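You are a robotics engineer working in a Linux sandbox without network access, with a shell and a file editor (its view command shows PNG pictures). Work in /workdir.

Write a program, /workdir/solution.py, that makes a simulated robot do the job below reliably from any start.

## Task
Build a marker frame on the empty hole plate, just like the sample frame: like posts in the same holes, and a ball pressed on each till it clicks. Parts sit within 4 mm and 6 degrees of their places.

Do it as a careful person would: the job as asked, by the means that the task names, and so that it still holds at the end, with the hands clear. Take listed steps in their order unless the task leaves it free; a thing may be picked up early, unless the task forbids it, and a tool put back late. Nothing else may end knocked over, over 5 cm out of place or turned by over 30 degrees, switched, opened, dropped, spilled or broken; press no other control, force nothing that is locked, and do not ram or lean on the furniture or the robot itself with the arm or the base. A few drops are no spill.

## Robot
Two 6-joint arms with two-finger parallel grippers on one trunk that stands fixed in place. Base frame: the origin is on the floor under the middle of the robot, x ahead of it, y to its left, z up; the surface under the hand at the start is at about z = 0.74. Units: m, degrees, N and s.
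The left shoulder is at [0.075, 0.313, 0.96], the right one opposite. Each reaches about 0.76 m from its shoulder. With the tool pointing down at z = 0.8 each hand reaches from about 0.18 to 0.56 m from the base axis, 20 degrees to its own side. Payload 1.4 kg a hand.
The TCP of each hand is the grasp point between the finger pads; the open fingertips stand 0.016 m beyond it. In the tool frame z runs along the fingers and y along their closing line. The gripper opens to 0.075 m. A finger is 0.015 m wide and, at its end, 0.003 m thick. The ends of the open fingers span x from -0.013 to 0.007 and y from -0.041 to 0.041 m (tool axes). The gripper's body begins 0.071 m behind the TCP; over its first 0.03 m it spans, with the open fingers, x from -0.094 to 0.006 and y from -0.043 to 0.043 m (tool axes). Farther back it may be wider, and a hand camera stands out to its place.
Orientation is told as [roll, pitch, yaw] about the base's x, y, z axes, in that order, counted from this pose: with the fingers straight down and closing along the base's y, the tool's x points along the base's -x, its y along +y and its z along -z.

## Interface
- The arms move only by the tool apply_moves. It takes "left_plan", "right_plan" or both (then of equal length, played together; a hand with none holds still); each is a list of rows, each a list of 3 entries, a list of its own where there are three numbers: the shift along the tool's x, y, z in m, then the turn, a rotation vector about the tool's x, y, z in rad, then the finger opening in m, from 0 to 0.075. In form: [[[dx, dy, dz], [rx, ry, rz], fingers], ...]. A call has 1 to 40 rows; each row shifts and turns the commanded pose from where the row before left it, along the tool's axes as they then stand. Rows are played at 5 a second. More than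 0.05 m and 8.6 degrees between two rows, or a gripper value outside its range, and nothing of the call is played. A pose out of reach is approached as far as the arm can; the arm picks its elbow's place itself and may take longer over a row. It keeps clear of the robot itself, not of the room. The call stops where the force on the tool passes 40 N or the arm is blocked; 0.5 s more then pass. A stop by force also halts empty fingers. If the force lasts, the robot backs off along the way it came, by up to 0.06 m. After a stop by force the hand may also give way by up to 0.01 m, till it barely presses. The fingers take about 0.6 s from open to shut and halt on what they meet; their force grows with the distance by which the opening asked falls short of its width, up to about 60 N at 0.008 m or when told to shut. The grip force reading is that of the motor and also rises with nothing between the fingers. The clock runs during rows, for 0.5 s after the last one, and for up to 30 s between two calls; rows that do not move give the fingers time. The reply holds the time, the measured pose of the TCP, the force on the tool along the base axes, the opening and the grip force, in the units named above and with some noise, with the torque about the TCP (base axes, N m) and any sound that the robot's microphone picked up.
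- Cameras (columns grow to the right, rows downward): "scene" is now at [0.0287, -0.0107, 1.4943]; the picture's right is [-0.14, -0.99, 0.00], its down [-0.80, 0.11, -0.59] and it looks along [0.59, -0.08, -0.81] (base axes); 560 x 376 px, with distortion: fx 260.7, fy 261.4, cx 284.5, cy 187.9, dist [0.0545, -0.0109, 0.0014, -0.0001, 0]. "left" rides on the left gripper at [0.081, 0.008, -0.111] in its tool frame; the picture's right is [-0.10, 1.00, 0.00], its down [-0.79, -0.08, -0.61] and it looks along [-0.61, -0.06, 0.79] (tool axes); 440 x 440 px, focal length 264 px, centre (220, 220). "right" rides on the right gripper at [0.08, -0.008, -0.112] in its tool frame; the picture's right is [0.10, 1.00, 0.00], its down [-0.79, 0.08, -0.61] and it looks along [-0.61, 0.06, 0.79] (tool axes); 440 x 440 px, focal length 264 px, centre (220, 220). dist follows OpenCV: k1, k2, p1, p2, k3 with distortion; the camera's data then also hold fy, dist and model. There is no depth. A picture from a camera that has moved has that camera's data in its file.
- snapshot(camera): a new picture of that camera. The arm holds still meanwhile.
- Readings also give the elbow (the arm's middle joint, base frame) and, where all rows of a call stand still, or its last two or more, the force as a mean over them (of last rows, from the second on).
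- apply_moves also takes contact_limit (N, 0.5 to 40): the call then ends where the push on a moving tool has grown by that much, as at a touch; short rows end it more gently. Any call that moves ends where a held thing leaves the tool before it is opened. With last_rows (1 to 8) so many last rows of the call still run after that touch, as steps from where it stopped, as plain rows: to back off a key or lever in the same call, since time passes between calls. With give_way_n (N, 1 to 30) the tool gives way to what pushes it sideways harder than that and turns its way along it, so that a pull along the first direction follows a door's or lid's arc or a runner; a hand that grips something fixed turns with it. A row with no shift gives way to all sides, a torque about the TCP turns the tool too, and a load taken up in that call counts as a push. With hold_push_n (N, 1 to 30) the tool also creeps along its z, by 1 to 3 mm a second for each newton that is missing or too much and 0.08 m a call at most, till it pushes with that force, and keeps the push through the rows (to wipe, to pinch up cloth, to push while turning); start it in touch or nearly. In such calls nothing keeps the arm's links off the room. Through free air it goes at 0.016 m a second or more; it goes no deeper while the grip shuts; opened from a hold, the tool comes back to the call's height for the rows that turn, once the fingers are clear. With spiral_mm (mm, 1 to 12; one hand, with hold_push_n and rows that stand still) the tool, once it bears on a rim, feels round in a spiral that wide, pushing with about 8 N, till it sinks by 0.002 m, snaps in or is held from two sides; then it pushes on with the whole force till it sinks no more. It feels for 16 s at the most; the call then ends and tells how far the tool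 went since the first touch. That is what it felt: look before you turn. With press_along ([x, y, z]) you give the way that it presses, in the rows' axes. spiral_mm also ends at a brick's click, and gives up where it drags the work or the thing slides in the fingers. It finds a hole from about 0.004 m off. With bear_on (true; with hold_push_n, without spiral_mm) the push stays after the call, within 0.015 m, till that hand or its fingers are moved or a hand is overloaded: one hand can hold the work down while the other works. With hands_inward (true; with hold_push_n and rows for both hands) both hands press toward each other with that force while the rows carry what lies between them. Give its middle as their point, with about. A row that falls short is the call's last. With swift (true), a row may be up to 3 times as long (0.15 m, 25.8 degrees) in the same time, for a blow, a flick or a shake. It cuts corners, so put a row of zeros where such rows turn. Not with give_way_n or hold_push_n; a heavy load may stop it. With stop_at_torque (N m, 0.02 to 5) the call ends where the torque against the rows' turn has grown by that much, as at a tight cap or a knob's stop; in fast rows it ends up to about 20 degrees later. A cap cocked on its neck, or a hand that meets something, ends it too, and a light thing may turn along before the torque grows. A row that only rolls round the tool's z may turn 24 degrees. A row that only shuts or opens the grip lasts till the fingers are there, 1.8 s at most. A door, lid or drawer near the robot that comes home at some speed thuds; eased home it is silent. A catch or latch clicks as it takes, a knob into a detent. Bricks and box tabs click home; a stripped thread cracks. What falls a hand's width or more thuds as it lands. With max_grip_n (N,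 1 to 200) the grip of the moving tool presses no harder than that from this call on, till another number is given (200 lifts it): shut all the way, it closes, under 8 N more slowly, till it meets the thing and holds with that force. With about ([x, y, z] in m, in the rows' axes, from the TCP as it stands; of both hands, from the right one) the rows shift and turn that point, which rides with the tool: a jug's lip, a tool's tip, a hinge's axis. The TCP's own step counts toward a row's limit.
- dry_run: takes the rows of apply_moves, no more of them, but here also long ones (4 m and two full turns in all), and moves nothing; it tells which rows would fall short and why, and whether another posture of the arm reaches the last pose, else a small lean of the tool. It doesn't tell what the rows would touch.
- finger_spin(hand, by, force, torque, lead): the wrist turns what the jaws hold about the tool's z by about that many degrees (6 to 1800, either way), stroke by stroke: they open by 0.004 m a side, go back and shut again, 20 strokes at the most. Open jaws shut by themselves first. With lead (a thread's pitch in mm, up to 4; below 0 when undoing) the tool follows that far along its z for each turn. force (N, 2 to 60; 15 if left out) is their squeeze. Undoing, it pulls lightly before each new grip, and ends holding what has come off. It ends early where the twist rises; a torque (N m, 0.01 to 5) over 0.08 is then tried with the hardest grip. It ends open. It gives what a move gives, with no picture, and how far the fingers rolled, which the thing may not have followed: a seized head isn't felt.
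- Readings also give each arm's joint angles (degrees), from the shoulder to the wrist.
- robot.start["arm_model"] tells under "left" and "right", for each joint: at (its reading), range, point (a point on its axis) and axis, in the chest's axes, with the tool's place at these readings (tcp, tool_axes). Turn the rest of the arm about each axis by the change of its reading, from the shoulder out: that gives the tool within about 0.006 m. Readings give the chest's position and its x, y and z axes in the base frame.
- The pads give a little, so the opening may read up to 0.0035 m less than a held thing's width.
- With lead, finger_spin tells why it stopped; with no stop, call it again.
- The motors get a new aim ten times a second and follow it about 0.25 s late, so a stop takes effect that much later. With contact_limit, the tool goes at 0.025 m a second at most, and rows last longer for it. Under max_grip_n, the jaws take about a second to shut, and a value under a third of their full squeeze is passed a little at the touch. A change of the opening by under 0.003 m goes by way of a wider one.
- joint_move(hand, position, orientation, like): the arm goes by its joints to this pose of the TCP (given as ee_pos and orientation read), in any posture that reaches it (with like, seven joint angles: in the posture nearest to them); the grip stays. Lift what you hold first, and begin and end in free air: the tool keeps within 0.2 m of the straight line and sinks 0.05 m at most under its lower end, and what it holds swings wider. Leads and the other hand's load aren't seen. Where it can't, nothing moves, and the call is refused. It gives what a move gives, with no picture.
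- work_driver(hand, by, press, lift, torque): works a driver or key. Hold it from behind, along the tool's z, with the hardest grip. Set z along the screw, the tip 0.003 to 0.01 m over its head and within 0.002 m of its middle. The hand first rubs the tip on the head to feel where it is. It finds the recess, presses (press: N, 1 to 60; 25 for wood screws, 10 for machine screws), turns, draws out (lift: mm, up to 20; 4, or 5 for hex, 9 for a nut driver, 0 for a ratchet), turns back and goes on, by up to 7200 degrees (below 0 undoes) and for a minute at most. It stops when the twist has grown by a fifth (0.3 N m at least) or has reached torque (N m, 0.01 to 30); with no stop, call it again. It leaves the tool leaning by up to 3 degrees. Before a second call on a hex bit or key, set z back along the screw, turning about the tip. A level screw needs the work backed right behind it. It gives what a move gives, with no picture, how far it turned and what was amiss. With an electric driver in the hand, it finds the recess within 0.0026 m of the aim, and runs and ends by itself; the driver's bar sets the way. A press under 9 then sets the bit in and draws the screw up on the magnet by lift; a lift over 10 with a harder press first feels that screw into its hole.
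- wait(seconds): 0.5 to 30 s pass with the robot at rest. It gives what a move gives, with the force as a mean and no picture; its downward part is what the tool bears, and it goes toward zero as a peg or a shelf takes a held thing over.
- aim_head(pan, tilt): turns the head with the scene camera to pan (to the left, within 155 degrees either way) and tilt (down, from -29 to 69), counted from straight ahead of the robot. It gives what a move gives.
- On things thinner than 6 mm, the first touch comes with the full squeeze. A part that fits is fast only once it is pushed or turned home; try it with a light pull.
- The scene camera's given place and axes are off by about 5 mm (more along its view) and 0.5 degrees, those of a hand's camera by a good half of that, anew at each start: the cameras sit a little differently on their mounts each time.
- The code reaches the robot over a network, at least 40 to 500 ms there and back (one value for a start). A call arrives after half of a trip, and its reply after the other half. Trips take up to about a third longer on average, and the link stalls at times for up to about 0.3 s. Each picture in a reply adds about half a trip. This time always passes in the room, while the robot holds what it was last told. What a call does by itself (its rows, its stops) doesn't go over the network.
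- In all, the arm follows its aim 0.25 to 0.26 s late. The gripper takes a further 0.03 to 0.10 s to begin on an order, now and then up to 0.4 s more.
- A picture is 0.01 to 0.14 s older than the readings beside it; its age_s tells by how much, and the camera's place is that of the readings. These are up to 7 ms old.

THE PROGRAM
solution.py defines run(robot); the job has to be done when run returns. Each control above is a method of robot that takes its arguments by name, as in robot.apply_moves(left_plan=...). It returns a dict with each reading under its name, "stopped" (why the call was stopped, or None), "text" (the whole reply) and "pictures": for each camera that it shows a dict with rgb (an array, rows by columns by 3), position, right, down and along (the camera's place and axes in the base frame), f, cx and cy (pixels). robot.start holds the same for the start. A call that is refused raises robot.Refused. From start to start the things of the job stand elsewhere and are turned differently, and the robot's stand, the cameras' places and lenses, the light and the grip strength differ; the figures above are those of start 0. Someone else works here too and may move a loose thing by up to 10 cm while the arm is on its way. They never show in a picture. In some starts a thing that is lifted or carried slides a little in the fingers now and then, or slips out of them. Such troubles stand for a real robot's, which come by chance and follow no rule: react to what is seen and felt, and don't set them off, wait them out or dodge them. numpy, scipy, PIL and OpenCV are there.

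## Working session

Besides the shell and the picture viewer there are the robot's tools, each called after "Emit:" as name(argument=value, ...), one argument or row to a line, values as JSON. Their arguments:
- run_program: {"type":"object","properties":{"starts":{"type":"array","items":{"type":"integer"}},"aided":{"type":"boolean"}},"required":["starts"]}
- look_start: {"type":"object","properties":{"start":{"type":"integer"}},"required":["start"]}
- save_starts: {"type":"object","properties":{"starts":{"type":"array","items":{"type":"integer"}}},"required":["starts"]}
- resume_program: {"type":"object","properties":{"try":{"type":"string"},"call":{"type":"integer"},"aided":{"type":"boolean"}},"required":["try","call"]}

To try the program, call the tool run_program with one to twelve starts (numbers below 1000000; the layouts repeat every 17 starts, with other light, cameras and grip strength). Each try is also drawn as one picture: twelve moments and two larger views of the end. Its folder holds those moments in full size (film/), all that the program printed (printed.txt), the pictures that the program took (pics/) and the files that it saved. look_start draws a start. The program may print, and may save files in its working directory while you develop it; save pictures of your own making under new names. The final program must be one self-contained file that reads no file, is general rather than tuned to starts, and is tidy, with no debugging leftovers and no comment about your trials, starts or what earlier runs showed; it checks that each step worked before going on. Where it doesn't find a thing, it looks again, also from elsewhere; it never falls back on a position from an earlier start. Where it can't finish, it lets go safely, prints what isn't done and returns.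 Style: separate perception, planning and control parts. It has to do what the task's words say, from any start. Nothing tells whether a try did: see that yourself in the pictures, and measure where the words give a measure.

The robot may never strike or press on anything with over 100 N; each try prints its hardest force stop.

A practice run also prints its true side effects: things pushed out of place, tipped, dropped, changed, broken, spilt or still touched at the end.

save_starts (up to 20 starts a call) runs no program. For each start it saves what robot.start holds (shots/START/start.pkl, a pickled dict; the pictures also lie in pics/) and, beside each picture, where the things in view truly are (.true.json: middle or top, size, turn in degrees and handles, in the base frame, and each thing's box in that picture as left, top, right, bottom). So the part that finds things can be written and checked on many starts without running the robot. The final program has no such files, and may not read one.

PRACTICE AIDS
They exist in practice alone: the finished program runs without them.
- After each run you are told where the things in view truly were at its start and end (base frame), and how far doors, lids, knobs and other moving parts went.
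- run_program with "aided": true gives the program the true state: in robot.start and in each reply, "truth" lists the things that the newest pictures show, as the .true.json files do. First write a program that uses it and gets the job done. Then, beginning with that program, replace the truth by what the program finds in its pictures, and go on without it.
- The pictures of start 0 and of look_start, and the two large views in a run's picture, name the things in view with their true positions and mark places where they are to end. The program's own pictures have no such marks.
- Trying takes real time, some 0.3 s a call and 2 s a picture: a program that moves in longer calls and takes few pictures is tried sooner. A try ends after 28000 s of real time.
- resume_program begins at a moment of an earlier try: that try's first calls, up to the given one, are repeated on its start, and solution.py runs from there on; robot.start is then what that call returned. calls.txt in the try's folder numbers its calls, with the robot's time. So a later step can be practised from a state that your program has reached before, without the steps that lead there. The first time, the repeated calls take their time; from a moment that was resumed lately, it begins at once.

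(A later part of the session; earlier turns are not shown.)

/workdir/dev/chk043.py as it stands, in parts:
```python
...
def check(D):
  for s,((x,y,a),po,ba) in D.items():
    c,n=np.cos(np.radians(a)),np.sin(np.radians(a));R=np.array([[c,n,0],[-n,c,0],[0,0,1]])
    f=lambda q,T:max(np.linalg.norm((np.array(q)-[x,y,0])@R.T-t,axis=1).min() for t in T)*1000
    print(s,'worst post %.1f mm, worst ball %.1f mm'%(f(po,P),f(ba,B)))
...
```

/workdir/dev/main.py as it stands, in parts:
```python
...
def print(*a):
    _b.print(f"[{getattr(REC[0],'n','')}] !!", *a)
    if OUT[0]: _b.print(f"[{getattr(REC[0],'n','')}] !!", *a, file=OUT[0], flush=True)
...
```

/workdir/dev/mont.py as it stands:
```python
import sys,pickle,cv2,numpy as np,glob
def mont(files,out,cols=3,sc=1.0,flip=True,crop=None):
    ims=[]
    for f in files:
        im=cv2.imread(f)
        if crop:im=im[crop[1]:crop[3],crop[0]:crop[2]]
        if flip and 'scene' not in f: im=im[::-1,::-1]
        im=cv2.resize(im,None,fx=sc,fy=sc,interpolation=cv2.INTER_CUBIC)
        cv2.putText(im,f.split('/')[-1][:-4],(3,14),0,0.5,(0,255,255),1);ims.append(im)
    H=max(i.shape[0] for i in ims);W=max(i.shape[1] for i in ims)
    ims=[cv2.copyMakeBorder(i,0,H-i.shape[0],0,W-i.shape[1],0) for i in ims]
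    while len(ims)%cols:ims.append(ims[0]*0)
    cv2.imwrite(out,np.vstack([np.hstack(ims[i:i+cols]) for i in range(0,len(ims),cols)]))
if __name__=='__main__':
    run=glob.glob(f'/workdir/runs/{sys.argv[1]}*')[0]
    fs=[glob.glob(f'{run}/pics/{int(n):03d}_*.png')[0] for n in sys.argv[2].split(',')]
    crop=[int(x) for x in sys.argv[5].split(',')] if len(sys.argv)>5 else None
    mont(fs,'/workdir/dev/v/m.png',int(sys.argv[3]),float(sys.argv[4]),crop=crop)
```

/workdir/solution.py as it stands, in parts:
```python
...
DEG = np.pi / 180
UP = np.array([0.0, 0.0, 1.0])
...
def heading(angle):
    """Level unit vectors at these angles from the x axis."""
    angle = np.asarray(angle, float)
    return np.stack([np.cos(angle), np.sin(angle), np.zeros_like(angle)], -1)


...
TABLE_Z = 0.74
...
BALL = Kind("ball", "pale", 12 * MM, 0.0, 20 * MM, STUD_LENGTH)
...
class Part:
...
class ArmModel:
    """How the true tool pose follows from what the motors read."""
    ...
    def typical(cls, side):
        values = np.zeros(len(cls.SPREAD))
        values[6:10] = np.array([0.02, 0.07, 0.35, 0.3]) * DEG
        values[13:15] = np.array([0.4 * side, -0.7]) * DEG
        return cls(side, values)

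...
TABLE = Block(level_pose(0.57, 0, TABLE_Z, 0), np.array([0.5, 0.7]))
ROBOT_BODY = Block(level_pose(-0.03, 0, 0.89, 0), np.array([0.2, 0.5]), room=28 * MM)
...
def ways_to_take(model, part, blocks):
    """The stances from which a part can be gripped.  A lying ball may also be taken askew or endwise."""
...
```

View /workdir/runs/052_start5108/film.png

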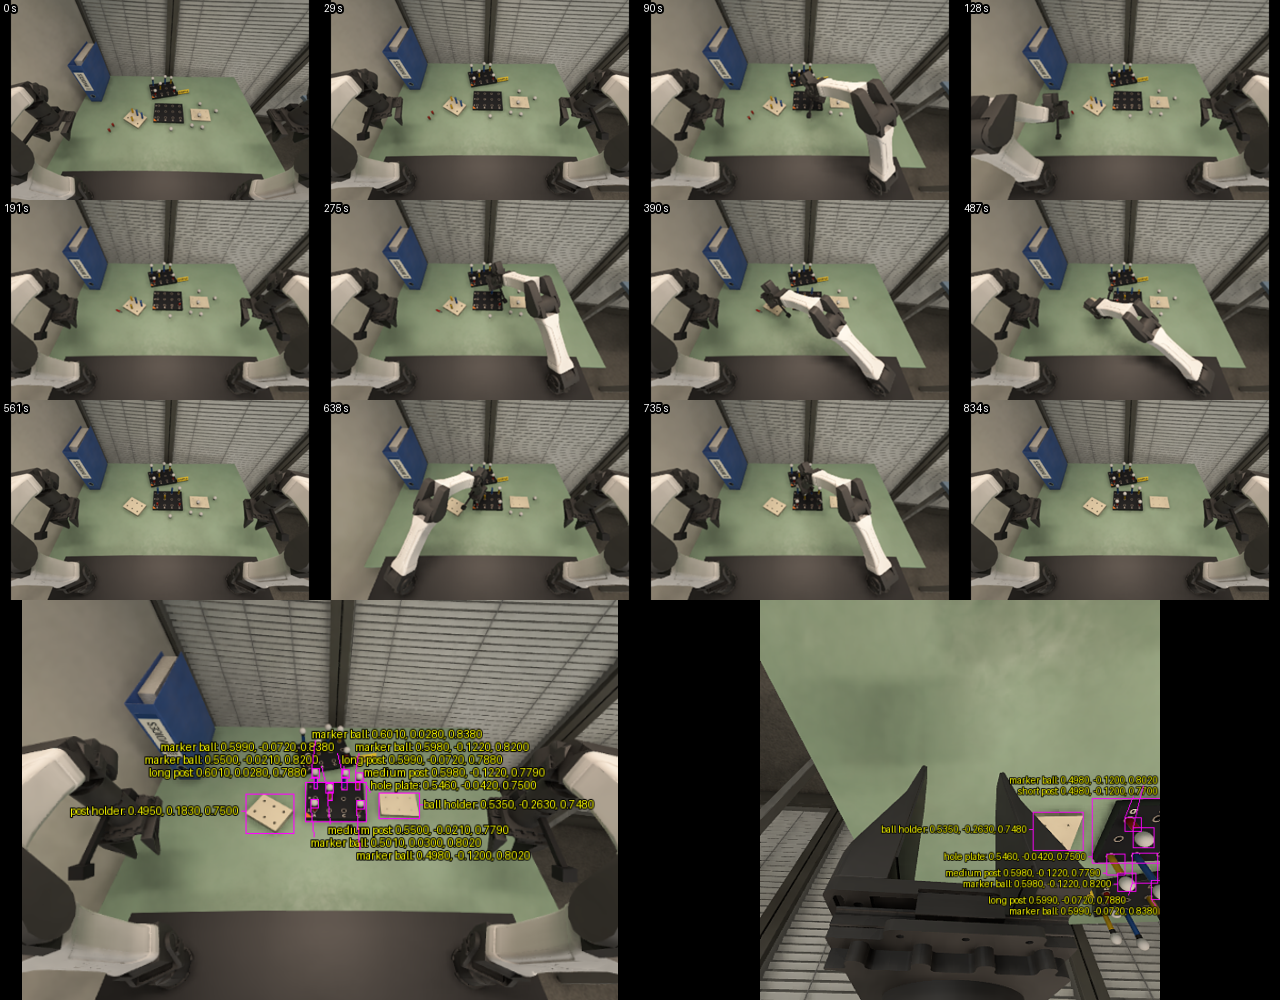

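Emit:
run_program(
  starts=[5112,5113,5114,5115,5116],
)

```text
start 5112: the program ran to its end; ended at 1031 s after 485 calls; force stops 0; side effects: none; picture: runs/053_start5112/film.png
truly, at the start (base frame, m): hole plate middle [0.54, 0.004, 0.75], turned -89.0 degrees; short post middle [0.678, 0.21, 0.765], turned 113.0 degrees; short post middle [0.646, -0.076, 0.765], turned -165.0 degrees; medium post middle [0.39, 0.235, 0.779], turned -120.0 degrees; medium post middle [0.455, 0.247, 0.779], turned -120.0 degrees; long post middle [0.413, 0.174, 0.788], turned -120.0 degrees; long post middle [0.434, 0.21, 0.788], turned -120.0 degrees; marker ball middle [0.453, -0.37, 0.756], turned -66.0 degrees; marker ball middle [0.406, -0.133, 0.756], turned -73.0 degrees; marker ball middle [0.647, -0.268, 0.756], turned -126.0 degrees; marker ball middle [0.485, -0.168, 0.756], turned -70.0 degrees; marker ball middle [0.507, -0.355, 0.756], turned -165.0 degrees; marker ball middle [0.424, -0.227, 0.756], turned -118.0 degrees; post holder middle [0.412, 0.223, 0.75], turned -120.0 degrees; ball holder middle [0.509, -0.241, 0.748], turned -87.0 degrees
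truly, at the end (base frame, m): hole plate middle [0.54, 0.004, 0.75], turned -89.0 degrees; short post middle [0.495, -0.075, 0.77], turned 78.0 degrees; short post middle [0.494, 0.075, 0.77], turned 177.0 degrees; medium post middle [0.544, 0.025, 0.779], turned -138.0 degrees; medium post middle [0.595, -0.074, 0.779], turned -90.0 degrees; long post middle [0.595, -0.024, 0.788], turned -155.0 degrees; long post middle [0.593, 0.076, 0.788], turned -131.0 degrees; marker ball middle [0.595, -0.074, 0.82], turned -30.0 degrees; marker ball middle [0.593, 0.076, 0.838], turned -40.0 degrees; marker ball middle [0.74, -0.263, 0.751], turned -102.0 degrees; marker ball middle [0.495, -0.075, 0.802], turned 44.0 degrees; marker ball middle [0.494, 0.075, 0.802], turned -117.0 degrees; marker ball middle [0.595, -0.024, 0.838], turned -106.0 degrees; post holder middle [0.412, 0.223, 0.75], turned -120.0 degrees; ball holder middle [0.509, -0.241, 0.748], turned -87.0 degrees
the right arm was stopped: stopped in row 10 (right hand): the held thing left the tool; the commanded pose is now the measured one
the left arm was stopped: stopped in row 9 (left hand): the held thing left the tool; the commanded pose is now the measured one
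Not done: ball at B2.

start 5113: the program ran to its end; ended at 744 s after 384 calls; force stops 0; side effects: none; picture: runs/053_start5113/film.png
truly, at the start (base frame, m): hole plate middle [0.353, 0.034, 0.75], turned 65.0 degrees; short post middle [0.539, 0.029, 0.765], turned -29.0 degrees; short post middle [0.534, 0.266, 0.765], turned 140.0 degrees; medium post middle [0.411, 0.291, 0.779], turned -107.0 degrees; medium post middle [0.471, 0.317, 0.779], turned -107.0 degrees; long post middle [0.447, 0.236, 0.788], turned -107.0 degrees; long post middle [0.459, 0.276, 0.788], turned -107.0 degrees; marker ball middle [0.619, 0.125, 0.756], turned 119.0 degrees; marker ball middle [0.426, -0.156, 0.756], turned -12.0 degrees; marker ball middle [0.551, 0.115, 0.756], turned 166.0 degrees; marker ball middle [0.418, -0.22, 0.756], turned 65.0 degrees; marker ball middle [0.646, -0.054, 0.756], turned 1.0 degrees; ball holder middle [0.525, -0.19, 0.748], turned -90.0 degrees; post holder middle [0.435, 0.284, 0.75], turned -107.0 degrees
truly, at the end (base frame, m): hole plate middle [0.353, 0.034, 0.75], turned 65.0 degrees; short post middle [0.428, 0.086, 0.77], turned -28.0 degrees; short post middle [0.365, -0.05, 0.77], turned 86.0 degrees; medium post middle [0.338, 0.128, 0.779], turned -132.0 degrees; medium post middle [0.341, 0.016, 0.779], turned 178.0 degrees; long post middle [0.274, -0.008, 0.788], turned -167.0 degrees; long post middle [0.317, 0.083, 0.788], turned -178.0 degrees; marker ball middle [0.338, 0.128, 0.82], turned -56.0 degrees; marker ball middle [0.365, -0.05, 0.802], turned 89.0 degrees; marker ball middle [0.274, -0.008, 0.838], turned 18.0 degrees; marker ball middle [0.428, 0.086, 0.802], turned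 155.0 degrees; marker ball middle [0.341, 0.016, 0.82], turned 100.0 degrees; marker ball middle [0.317, 0.083, 0.838], turned 32.0 degrees; post holder middle [0.435, 0.283, 0.75], turned -107.0 degrees; ball holder middle [0.525, -0.19, 0.748], turned -90.0 degrees
The frame is complete.

start 5114: the program ran to its end; ended at 881 s after 465 calls; force stops 0; side effects: none; picture: runs/053_start5114/film.png
truly, at the start (base frame, m): hole plate middle [0.553, -0.088, 0.75], turned -89.0 degrees; short post middle [0.748, 0.136, 0.765], turned 39.0 degrees; short post middle [0.376, 0.035, 0.765], turned 125.0 degrees; medium post middle [0.513, 0.169, 0.779], turned -74.0 degrees; medium post middle [0.55, 0.223, 0.779], turned -74.0 degrees; long post middle [0.573, 0.142, 0.788], turned -74.0 degrees; long post middle [0.561, 0.183, 0.788], turned -74.0 degrees; marker ball middle [0.403, -0.073, 0.756], turned -21.0 degrees; marker ball middle [0.422, -0.374, 0.756], turned -91.0 degrees; marker ball middle [0.583, -0.415, 0.756], turned -109.0 degrees; marker ball middle [0.644, -0.28, 0.756], turned 44.0 degrees; marker ball middle [0.418, -0.2, 0.756], turned 81.0 degrees; marker ball middle [0.528, -0.238, 0.756], turned -170.0 degrees; ball holder middle [0.572, -0.31, 0.748], turned -104.0 degrees; post holder middle [0.537, 0.176, 0.75], turned -74.0 degrees
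truly, at the end (base frame, m): hole plate middle [0.553, -0.088, 0.75], turned -89.0 degrees; short post middle [0.506, -0.019, 0.77], turned 12.0 degrees; short post middle [0.509, -0.168, 0.77], turned 89.0 degrees; medium post middle [0.609, -0.166, 0.779], turned -110.0 degrees; medium post middle [0.557, -0.067, 0.779], turned -85.0 degrees; long post middle [0.608, -0.116, 0.788], turned -104.0 degrees; long post middle [0.606, -0.016, 0.788], turned -56.0 degrees; marker ball middle [0.609, -0.166, 0.82], turned -44.0 degrees; marker ball middle [0.606, -0.016, 0.838], turned -50.0 degrees; marker ball middle [0.506, -0.019, 0.802], turned -78.0 degrees; marker ball middle [0.608, -0.116, 0.838], turned 97.0 degrees; marker ball middle [0.557, -0.067, 0.82], turned 94.0 degrees; marker ball middle [0.509, -0.168, 0.802], turned -128.0 degrees; ball holder middle [0.572, -0.31, 0.748], turned -104.0 degrees; post holder middle [0.535, 0.175, 0.75], turned -74.0 degrees
The frame is complete.

start 5115: the program ran to its end; ended at 777 s after 442 calls; force stops 0; side effects: none; picture: runs/053_start5115/film.png
truly, at the start (base frame, m): hole plate middle [0.494, 0.068, 0.75], turned 31.0 degrees; short post middle [0.521, 0.367, 0.765], turned -33.0 degrees; short post middle [0.349, 0.298, 0.765], turned -138.0 degrees; medium post middle [0.464, 0.277, 0.779], turned -90.0 degrees; medium post middle [0.514, 0.319, 0.779], turned -90.0 degrees; long post middle [0.514, 0.235, 0.788], turned -90.0 degrees; long post middle [0.514, 0.277, 0.788], turned -90.0 degrees; marker ball middle [0.642, -0.109, 0.756], turned 10.0 degrees; marker ball middle [0.644, -0.166, 0.756], turned -92.0 degrees; marker ball middle [0.402, -0.145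, 0.756], turned 133.0 degrees; marker ball middle [0.614, -0.086, 0.754], turned -94.0 degrees; marker ball middle [0.461, -0.096, 0.756], turned 130.0 degrees; ball holder middle [0.525, -0.14, 0.748], turned -90.0 degrees; post holder middle [0.489, 0.277, 0.75], turned -90.0 degrees
truly, at the end (base frame, m): hole plate middle [0.494, 0.068, 0.75], turned 31.0 degrees; short post middle [0.457, -0.008, 0.77], turned -122.0 degrees; short post middle [0.585, 0.069, 0.77], turned -126.0 degrees; medium post middle [0.534, 0.155, 0.779], turned -101.0 degrees; medium post middle [0.474, 0.06, 0.779], turned -120.0 degrees; long post middle [0.405, 0.078, 0.788], turned -73.0 degrees; long post middle [0.491, 0.129, 0.788], turned -72.0 degrees; marker ball middle [0.474, 0.061, 0.82], turned 51.0 degrees; marker ball middle [0.405, 0.078, 0.838], turned 110.0 degrees; marker ball middle [0.585, 0.069, 0.802], turned -69.0 degrees; marker ball middle [0.534, 0.155, 0.82], turned -179.0 degrees; marker ball middle [0.491, 0.129, 0.838], turned -17.0 degrees; marker ball middle [0.457, -0.008, 0.802], turned 160.0 degrees; post holder middle [0.489, 0.277, 0.75], turned -90.0 degrees; ball holder middle [0.525, -0.14, 0.748], turned -90.0 degrees
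The frame is complete.

start 5116: the program ran to its end; ended at 855 s after 463 calls; force stops 0; side effects: none; picture: runs/053_start5116/film.png
truly, at the start (base frame, m): hole plate middle [0.534, 0.016, 0.75], turned -90.0 degrees; short post middle [0.662, 0.21, 0.765], turned 54.0 degrees; short post middle [0.421, 0.077, 0.765], turned 17.0 degrees; medium post middle [0.488, 0.234, 0.779], turned -91.0 degrees; medium post middle [0.538, 0.275, 0.779], turned -91.0 degrees; long post middle [0.537, 0.191, 0.788], turned -91.0 degrees; long post middle [0.538, 0.233, 0.788], turned -91.0 degrees; marker ball middle [0.432, -0.217, 0.756], turned 124.0 degrees; marker ball middle [0.617, -0.163, 0.756], turned -156.0 degrees; marker ball middle [0.467, -0.358, 0.756], turned -176.0 degrees; marker ball middle [0.452, -0.285, 0.756], turned 22.0 degrees; ball holder middle [0.525, -0.24, 0.748], turned -90.0 degrees; post holder middle [0.513, 0.234, 0.75], turned -91.0 degrees
truly, at the end (base frame, m): hole plate middle [0.534, 0.016, 0.75], turned -90.0 degrees; short post middle [0.489, -0.064, 0.77], turned 17.0 degrees; short post middle [0.488, 0.086, 0.77], turned 23.0 degrees; medium post middle [0.538, 0.037, 0.779], turned -114.0 degrees; medium post middle [0.588, -0.063, 0.779], turned -85.0 degrees; long post middle [0.588, 0.087, 0.788], turned -102.0 degrees; long post middle [0.588, -0.013, 0.788], turned -103.0 degrees; marker ball middle [0.588, 0.087, 0.838], turned 154.0 degrees; marker ball middle [0.538, 0.037, 0.82], turned -132.0 degrees; marker ball middle [0.588, -0.013, 0.838], turned -112.0 degrees; marker ball middle [0.489, -0.064, 0.802], turned -134.0 degrees; marker ball middle [0.588, -0.063,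 0.82], turned 177.0 degrees; marker ball middle [0.488, 0.086, 0.802], turned 62.0 degrees; post holder middle [0.513, 0.233, 0.75], turned -91.0 degrees; ball holder middle [0.525, -0.24, 0.748], turned -90.0 degrees
The frame is complete.
```

```bash
cd /workdir && cat > dev/chk053.py <<'EOF'
from chk043 import check
check({
5113:((.353,.034,65),[(.428,.086,.77),(.365,-.05,.77),(.338,.128,.779),(.341,.016,.779),(.274,-.008,.788),(.317,.083,.788)],[(.338,.128,.82),(.365,-.05,.802),(.274,-.008,.838),(.428,.086,.802),(.341,.016,.82),(.317,.083,.838)]),
5114:((.553,-.088,-89),[(.506,-.019,.77),(.509,-.168,.77),(.609,-.166,.779),(.557,-.067,.779),(.608,-.116,.788),(.606,-.016,.788)],[(.609,-.166,.82),(.606,-.016,.838),(.506,-.019,.802),(.608,-.116,.838),(.557,-.067,.82),(.509,-.168,.802)]),
5115:((.494,.068,31),[(.457,-.008,.77),(.585,.069,.77),(.534,.155,.779),(.474,.06,.779),(.405,.078,.788),(.491,.129,.788)],[(.474,.061,.82),(.405,.078,.838),(.585,.069,.802),(.534,.155,.82),(.491,.129,.838),(.457,-.008,.802)]),
5116:((.534,.016,-90),[(.489,-.064,.77),(.488,.086,.77),(.538,.037,.779),(.588,-.063,.779),(.588,.087,.788),(.588,-.013,.788)],[(.588,.087,.838),(.538,.037,.82),(.588,-.013,.838),(.489,-.064,.802),(.588,-.063,.82),(.488,.086,.802)]),
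})
EOF
(cd dev && python3 chk053.py); ls runs/053_start5112/pics | grep png | tail -n 42 | tr '\n' ' '; echo; tail -n 45 runs/053_start5112/calls.txt | tr '\n' '|'; echo; cat src/p3b_choice.py
```

```text
5113 worst post 0.8 mm, worst ball 0.8 mm
5114 worst post 1.2 mm, worst ball 1.2 mm
5115 worst post 0.6 mm, worst ball 0.5 mm
5116 worst post 1.4 mm, worst ball 1.4 mm
406_right.png 410_right.png 412_right.png 414_right.png 416_right.png 426_scene.png 428_right.png 430_right.png 432_right.png 436_right.png 438_right.png 441_right.png 443_right.png 452_scene.png 454_left.png 456_left.png 458_left.png 460_left.png 464_left.png 466_left.png 468_left.png 470_left.png 482_scene.png 484_right.png 488_scene.png 490_left.png 492_left.png 494_left.png 496_left.png 498_left.png 502_right.png 504_right.png 506_right.png 508_right.png 510_right.png 514_scene.png 516_right.png 519_scene.png 521_left.png 523_left.png 527_right.png 529_right.png 
441 917.5 s apply_moves|442 918.4 s joint_move|443 918.6 s snapshot|444 924.4 s apply_moves|445 924.6 s snapshot|446 928.3 s apply_moves|447 928.6 s snapshot|448 932.3 s apply_moves|449 932.5 s snapshot|450 936.2 s apply_moves|451 936.4 s snapshot|452 940.7 s apply_moves|453 941.0 s snapshot|454 946.5 s apply_moves|455 947.4 s joint_move|456 949.6 s apply_moves|457 949.8 s snapshot|458 953.2 s apply_moves|459 953.4 s snapshot|460 957.0 s apply_moves|461 957.2 s snapshot|462 960.7 s apply_moves|463 961.0 s snapshot|464 965.5 s apply_moves|465 965.7 s snapshot|466 970.3 s apply_moves|467 971.2 s joint_move|468 971.5 s snapshot|469 981.4 s apply_moves|470 981.6 s snapshot|471 988.6 s apply_moves|472 989.6 s joint_move|473 989.8 s snapshot|474 999.4 s apply_moves|475 999.6 s snapshot|476 1004.5 s apply_moves|477 1004.7 s snapshot|478 1011.4 s apply_moves|479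 1012.3 s joint_move|480 1018.7 s apply_moves|481 1019.0 s snapshot|482 1024.0 s apply_moves|483 1024.3 s snapshot|484 1030.4 s apply_moves|485 1031.3 s joint_move|
# =============================================================================
# Planning: which part goes next, and where
# =============================================================================

RELAY_COST = 14.0
RING_DOUBT = 45.0    # what looks like a ball on the plate is mostly a white ring
EASY_REACH = 0.69
LONGEST_PULL = 42 * MM
HEMMED_IN = 48 * MM


@dataclass(frozen=True, eq=False)
class Move:
    """A part, the arm that takes it and how, and the slot that it is meant for.

    A move that is not direct only puts the part down where it can be gripped better.
    """
    cost: float
    side: int
    part: Part
    stance: Stance
    slot: Slot
    direct: bool


@dataclass(frozen=True, eq=False)
class Trouble:
    """A place where a step has failed, and with which arm and grip."""
    place: np.ndarray
    side: int
    grip: Part


def wariness(troubles, side, grip, part):
    """The cost of trying again what has failed; another grip or arm costs less."""
    return sum(9 + (trouble.side == side) * (3 + 6 * (angle_between(trouble.grip.axis, grip.axis) < 11 * DEG))
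               for trouble in troubles if norm(trouble.place - part.origin) < 15 * MM)


def can_stand_up(grip):
    """Whether the hand keeps clear of the table when it holds the lying part upright."""
    return -40 * DEG < tilt_of(grip) < 52 * DEG and abs(grip.axis[Y]) < 0.2


def table_grips(kind):
    """The grips for which there is room when the part stands on the table."""
    return [grip for grip in upright_grips(kind)
            if np.min((hand_points(pick_opening(grip)) - grip.tip) @ grip.axis) > TABLE.room / 7]


def overturn_cost(tilt):
    """The more a ball lies on its head, the harder it is to stand up."""
    return (np.maximum(tilt - LYING_BALL_TILT, 0) / (8 * DEG)) ** 2


def relay_cost(grip, part):
    """The cost of putting a part down and taking it anew; twice if it cannot be stood up at once."""
    if part.upright or can_stand_up(grip):
        return RELAY_COST + (tilt_of(grip) / (45 * DEG)) ** 2
    return 2 * RELAY_COST + overturn_cost(angle_between(tool_rotation(LEANS[2:-2], 0.0) @ grip.axis, UP).min())


def mount_stance(model, grip, slot, layout):
    """Mounting is surest with the camera looking down on the plate at a slant."""
    stance = upright_stance(model, grip, slot.on(layout.plate), layout.blocks(slot.base))
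    tilt = tilt_of(grip) / DEG
    return replace(stance, cost=stance.cost + ((tilt - 12) / 18) ** 2 + 2 * max(tilt - 48, 0))


def choose_move(models, layout, parts, slots, troubles):
    """The next move of these loose parts toward these slots, or None if none of them can be gripped.

    Parts are shared out among the slots first.  Then goes the part that is easy
    to take and whose slot would be hardest to reach once the others are filled.
    """
    @lru_cache(maxsize=None)
    def picks(part):
        """The best ways to take a part, as (cost, cost of a relay, side, stance)."""
        doubt = RING_DOUBT * (part.kind is BALL and covers(plate_middle(layout.plate), PLATE_HALF, part.origin))
        ways = [(stance.cost + doubt + wariness(troubles, side, stance.grip, part),
                 relay_cost(stance.grip, part), side, stance)
                for side, model in models.items() for stance in ways_to_take(model, part, layout.blocks(part))]
        return sorted(ways, key=lambda way: way[0] + way[1])[:60]

    @lru_cache(maxsize=None)
    def mounting(side, grip, slot):
        return (mount_stance(models[side], grip, slot, layout).cost
                + wariness(troubles, side, grip, slot.on(layout.plate)))

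    def best_move(part, slot):
        easiest = min(mounting(side, grip, slot) for side in models for grip in table_grips(slot.kind))
        moves = [Move(IMPOSSIBLE, 0, part, None, slot, False)]
        for cost, relay, side, stance in picks(part):
            moves.append(Move(cost + relay + easiest, side, part, stance, slot, False))
            if cost < IMPOSSIBLE and (part.upright or part.kind is not BALL):
                moves.append(Move(cost + mounting(side, stance.grip, slot), side, part, stance, slot, True))
        return min(moves, key=cost_of)

    chosen = []
    for kind in (*POSTS, BALL):
        table = [[best_move(part, slot) for slot in slots if slot.kind is kind]
                 for part in parts if part.kind is kind]
        if table:
            pairs = zip(*linear_sum_assignment([[move.cost for move in row] for row in table]))
            chosen += [table[row][column] for row, column in pairs]

    def urgency(move):
        if not move.direct:
            return 10 * (not move.part.upright) - 0.3 * move.cost
        crowded = replace(layout, filled=layout.filled | set(slots) - {move.slot})
        now, later = (mount_stance(models[move.side], move.stance.grip, move.slot, state).cost
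                      for state in (layout, crowded))
        return min(later - now, 30) - 0.3 * (move.cost - now)

    return max((move for move in chosen if move.cost < IMPOSSIBLE), key=urgency, default=None)


def choose_clearing(models, layout, troubles):
    """A move that takes a ball away from where a post that is still missing would hem it in, or None."""
    posts = [slot.on(layout.plate) for slot in layout.missing if slot.kind is not BALL]
    balls = [part for part in layout.loose if part.kind is BALL and layout.support(part.origin) == TABLE_Z
             and any(norm((post.origin - part.origin)[:2]) < HEMMED_IN for post in posts)]
    move = choose_move(models, layout, balls, [slot for slot in layout.missing if slot.kind is BALL], troubles)
    return None if move is None else replace(move, direct=False)


def free_places(layout, count):
    """Well spaced places on the table with much room, in easy reach of both arms."""
    places = grid_of(np.arange(0.3, 0.63, 0.02), spread(0.4, 0.02), [TABLE_Z])
    room = np.min([block.gaps(places) for block in layout.blocks() if block is not TABLE], axis=0)
    merit = (np.minimum(room, 70 * MM) - (room < 30 * MM) - 0.1 * norm(places - [0.42, 0, TABLE_Z])
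             - 15 * MM * ramp(places[:, X], 0.35, 0.3))
    chosen = []
    for place in places[np.argsort(-merit)]:
        if len(chosen) < count and all(norm(place - other) > 70 * MM for other in chosen):
            chosen.append(place)
    return chosen


def standing_spots(models, side, held, layout, slot):
    """Ways to stand the held part on the table; the costs include taking it on to the slot."""
    blocks = layout.blocks()
    mounts = sorted(((mount_stance(model, grip, slot, layout).cost, model, grip)
                     for model in models.values() for grip in table_grips(held.kind)), key=score_of)[:8]
    for place in free_places(layout, 14):
        part = Part(held.kind, place + held.kind.below * UP)
        stance = upright_stance(models[side], held, part, blocks)
        if stance.cost < IMPOSSIBLE:
            later = min(cost + upright_stance(model, grip, part, blocks).cost for cost, model, grip in mounts)
            yield replace(stance, cost=stance.cost + later - mounts[0][0])


def lying_spots(models, side, held, layout):
    """Ways to lay the held part on the table; the costs include standing it up afterwards."""
    blocks, kind = layout.blocks(), held.kind
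    tilts = angle_between(tool_rotation(LEANS, 0.0) @ held.axis, UP)
    if kind is BALL:
        unfit = overturn_cost(tilts) + IMPOSSIBLE * (tilts < 60 * DEG)
    else:
        unfit = ((tilts - 90 * DEG) / (2 * DEG)) ** 2
    for place in free_places(layout, 8):
        for yaw in np.arange(0, 360, 20) * DEG:
            rot = tool_rotation(LEANS, yaw)
            poses = Pose(rot, place + kind.radius * UP - rot @ held.middle)
            costs = stance_costs(models[side], poses, held, blocks)
            best = np.argmin(costs + unfit)
            if costs[best] + unfit[best] < IMPOSSIBLE:
                part = held.moved(poses[best])
                later = min((stance.cost + relay_cost(stance.grip, part) for model in models.values()
                             for stance in lying_stances(model, part, blocks, SQUARE)), default=IMPOSSIBLE)
                yield Stance(costs[best] + unfit[best] + later, poses[best], held)


def choose_spot(models, side, held, layout, slot):
    """The stance that puts the held part down so that it is easiest to go on from there, or None."""
    spots = list(standing_spots(models, side, held, layout, slot))
    if all(spot.cost > RELAY_COST for spot in spots):
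        spots += lying_spots(models, side, held, layout)
    return min(spots, key=cost_of, default=None)


def choose_pull(layout):
    """A short free shift of the plate, if that is needed to bring all holes within reach."""
    def distances(shift):
        places = layout.plate.place(HOLES[[slot.hole for slot in layout.missing]]) + shift
        return np.array([norm((places - shoulder_of(side))[:, :2]) for side in SIDES.values()])

    if distances(0.0).min(0).max() < EASY_REACH:
        return None
    corners = grid_of(np.linspace(-1, 1, 21), np.linspace(-1, 1, 15), [0]) * [*PLATE_HALF, 0] - 15 * MM * UP
    footprint = plate_middle(layout.plate).place(corners)
    others = replace(layout, plate=layout.sample, filled=frozenset()).blocks()[1:]
    shifts = [length * heading(angle) for length in np.linspace(0.6, 1, 3) * LONGEST_PULL
              for angle in np.arange(120, 241, 15) * DEG]
    free = [shift for shift in shifts if min(block.gaps(footprint + shift).min() for block in others) > 6 * MM]
    return min(free, key=lambda shift: distances(shift).mean(0).max(), default=None)


def pulls_straight(layout, slot, shift):
    """Whether a pull at this slot's post shifts the plate without turning it much."""
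    return norm(np.cross(slot.on(layout.plate).origin - plate_middle(layout.plate).pos, unit(shift))) < 40 * MM
```

View /workdir/runs/053_start5112/film.png

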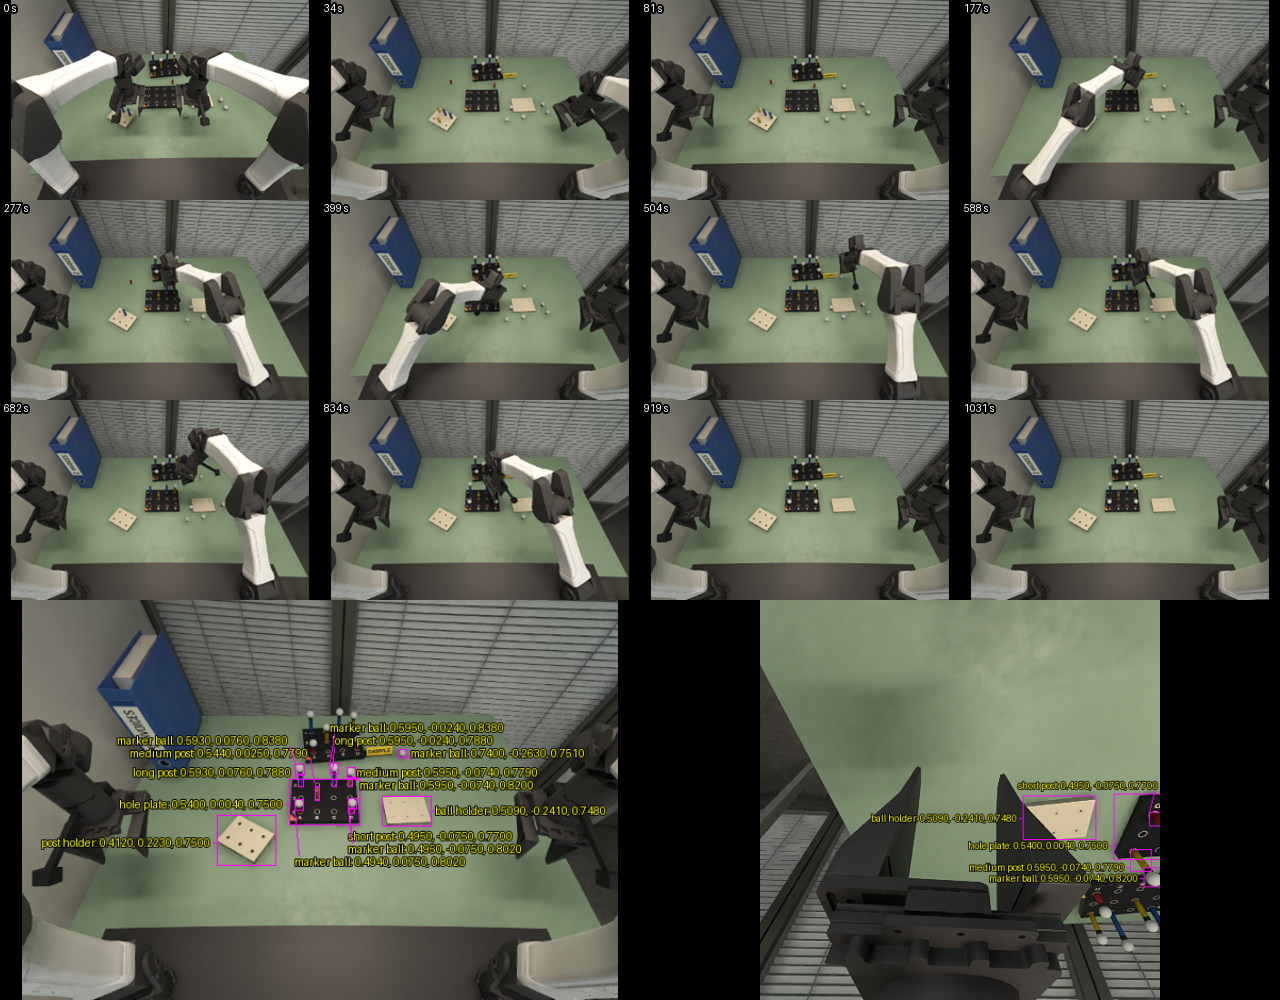

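```bash
cd /workdir && ls runs/053_start5112/pics | grep scene.png | tr '\n' ' '; S=$(ls runs/053_start5112/pics | grep scene.png | awk -F_ '$1>=230 && $1<=430 {print $1+0}' | tr '\n' ',' | sed 's/,$//'); python3 dev/mont.py 053_start5112 $S 4 2.0 200,90,420,240; cp dev/v/m.png dev/v/m1.png; python3 dev/mont.py 053_start5112 484,516 2 1.0; cp dev/v/m.png dev/v/m2.png; python3 - <<'EOF'
import cv2
a=cv2.imread('/workdir/dev/v/m1.png');b=cv2.imread('/workdir/dev/v/m2.png')
b=cv2.copyMakeBorder(b,0,0,0,a.shape[1]-b.shape[1],0)
cv2.imwrite('/workdir/dev/v/m.png',cv2.vconcat([a,b]))
EOF
cat > dev/t_5112.py <<'EOF'
import sys;sys.path.insert(0,'/workdir/dev')
from final_052 import *
m=ArmModel.typical(-1)
for h in (-102,-12,78,168):
    ax=heading(h*DEG)*np.sin(73*DEG)+UP*np.cos(73*DEG)
    w=ways_to_take(m,Part(BALL,np.array([.74,-.263,TABLE_Z+.012]),ax),[TABLE,ROBOT_BODY])
    print('heading',h,'grips',len(w),'best cost',min((round(s.cost,1) for s in w),default=None))
EOF
timeout 100 python3 dev/t_5112.py; cmp solution.py dev/final_052.py && echo unchanged
```

```text
000_scene.png 010_scene.png 011_scene.png 012_scene.png 028_scene.png 051_scene.png 071_scene.png 072_scene.png 110_scene.png 150_scene.png 187_scene.png 215_scene.png 252_scene.png 284_scene.png 303_scene.png 317_scene.png 342_scene.png 361_scene.png 375_scene.png 399_scene.png 426_scene.png 452_scene.png 482_scene.png 488_scene.png 514_scene.png 519_scene.png heading -102 grips 6 best cost 21.5
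heading -12 grips 5 best cost 12.8
heading 78 grips 7 best cost 21.5
heading 168 grips 5 best cost 12.8
unchanged
```

View /workdir/dev/v/m.png

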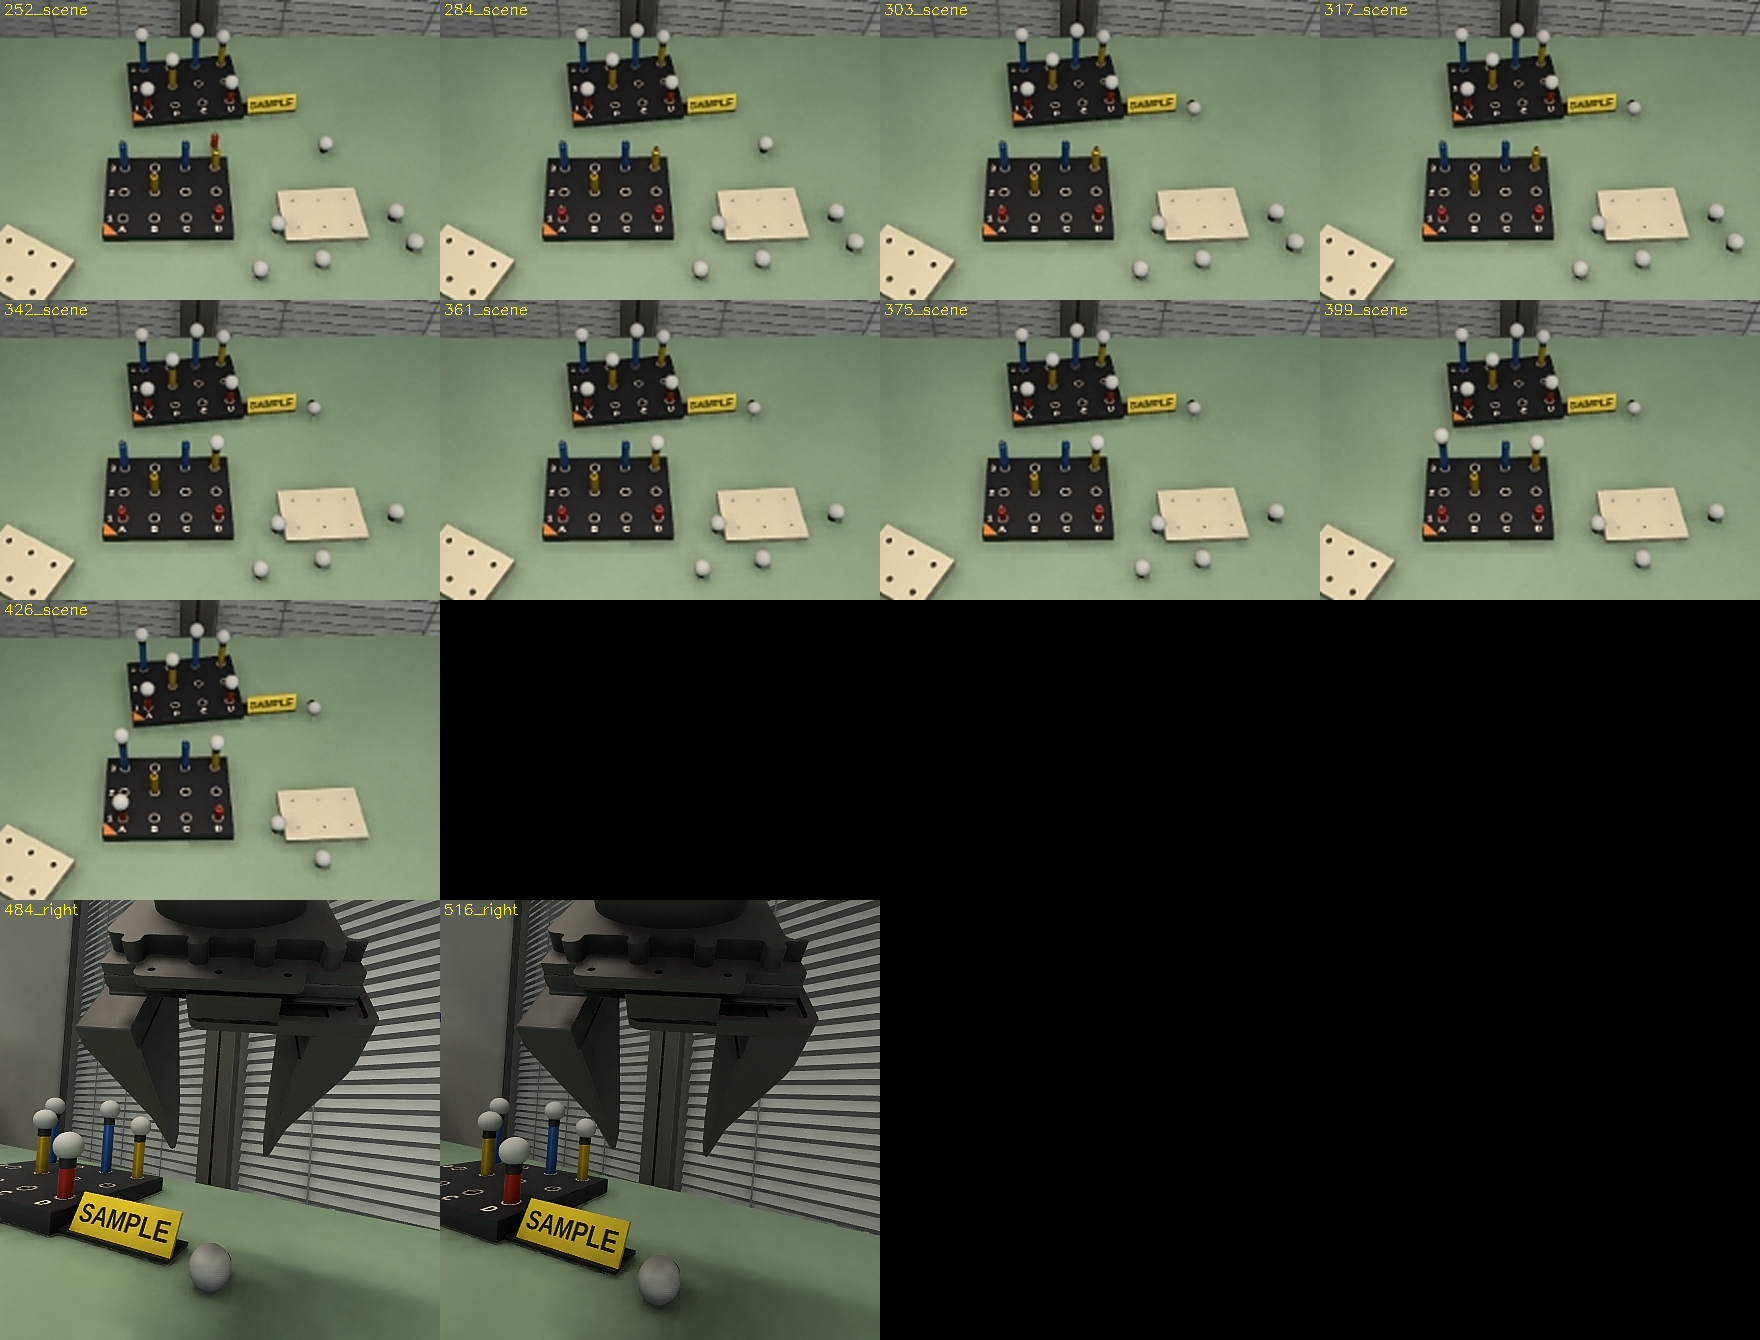

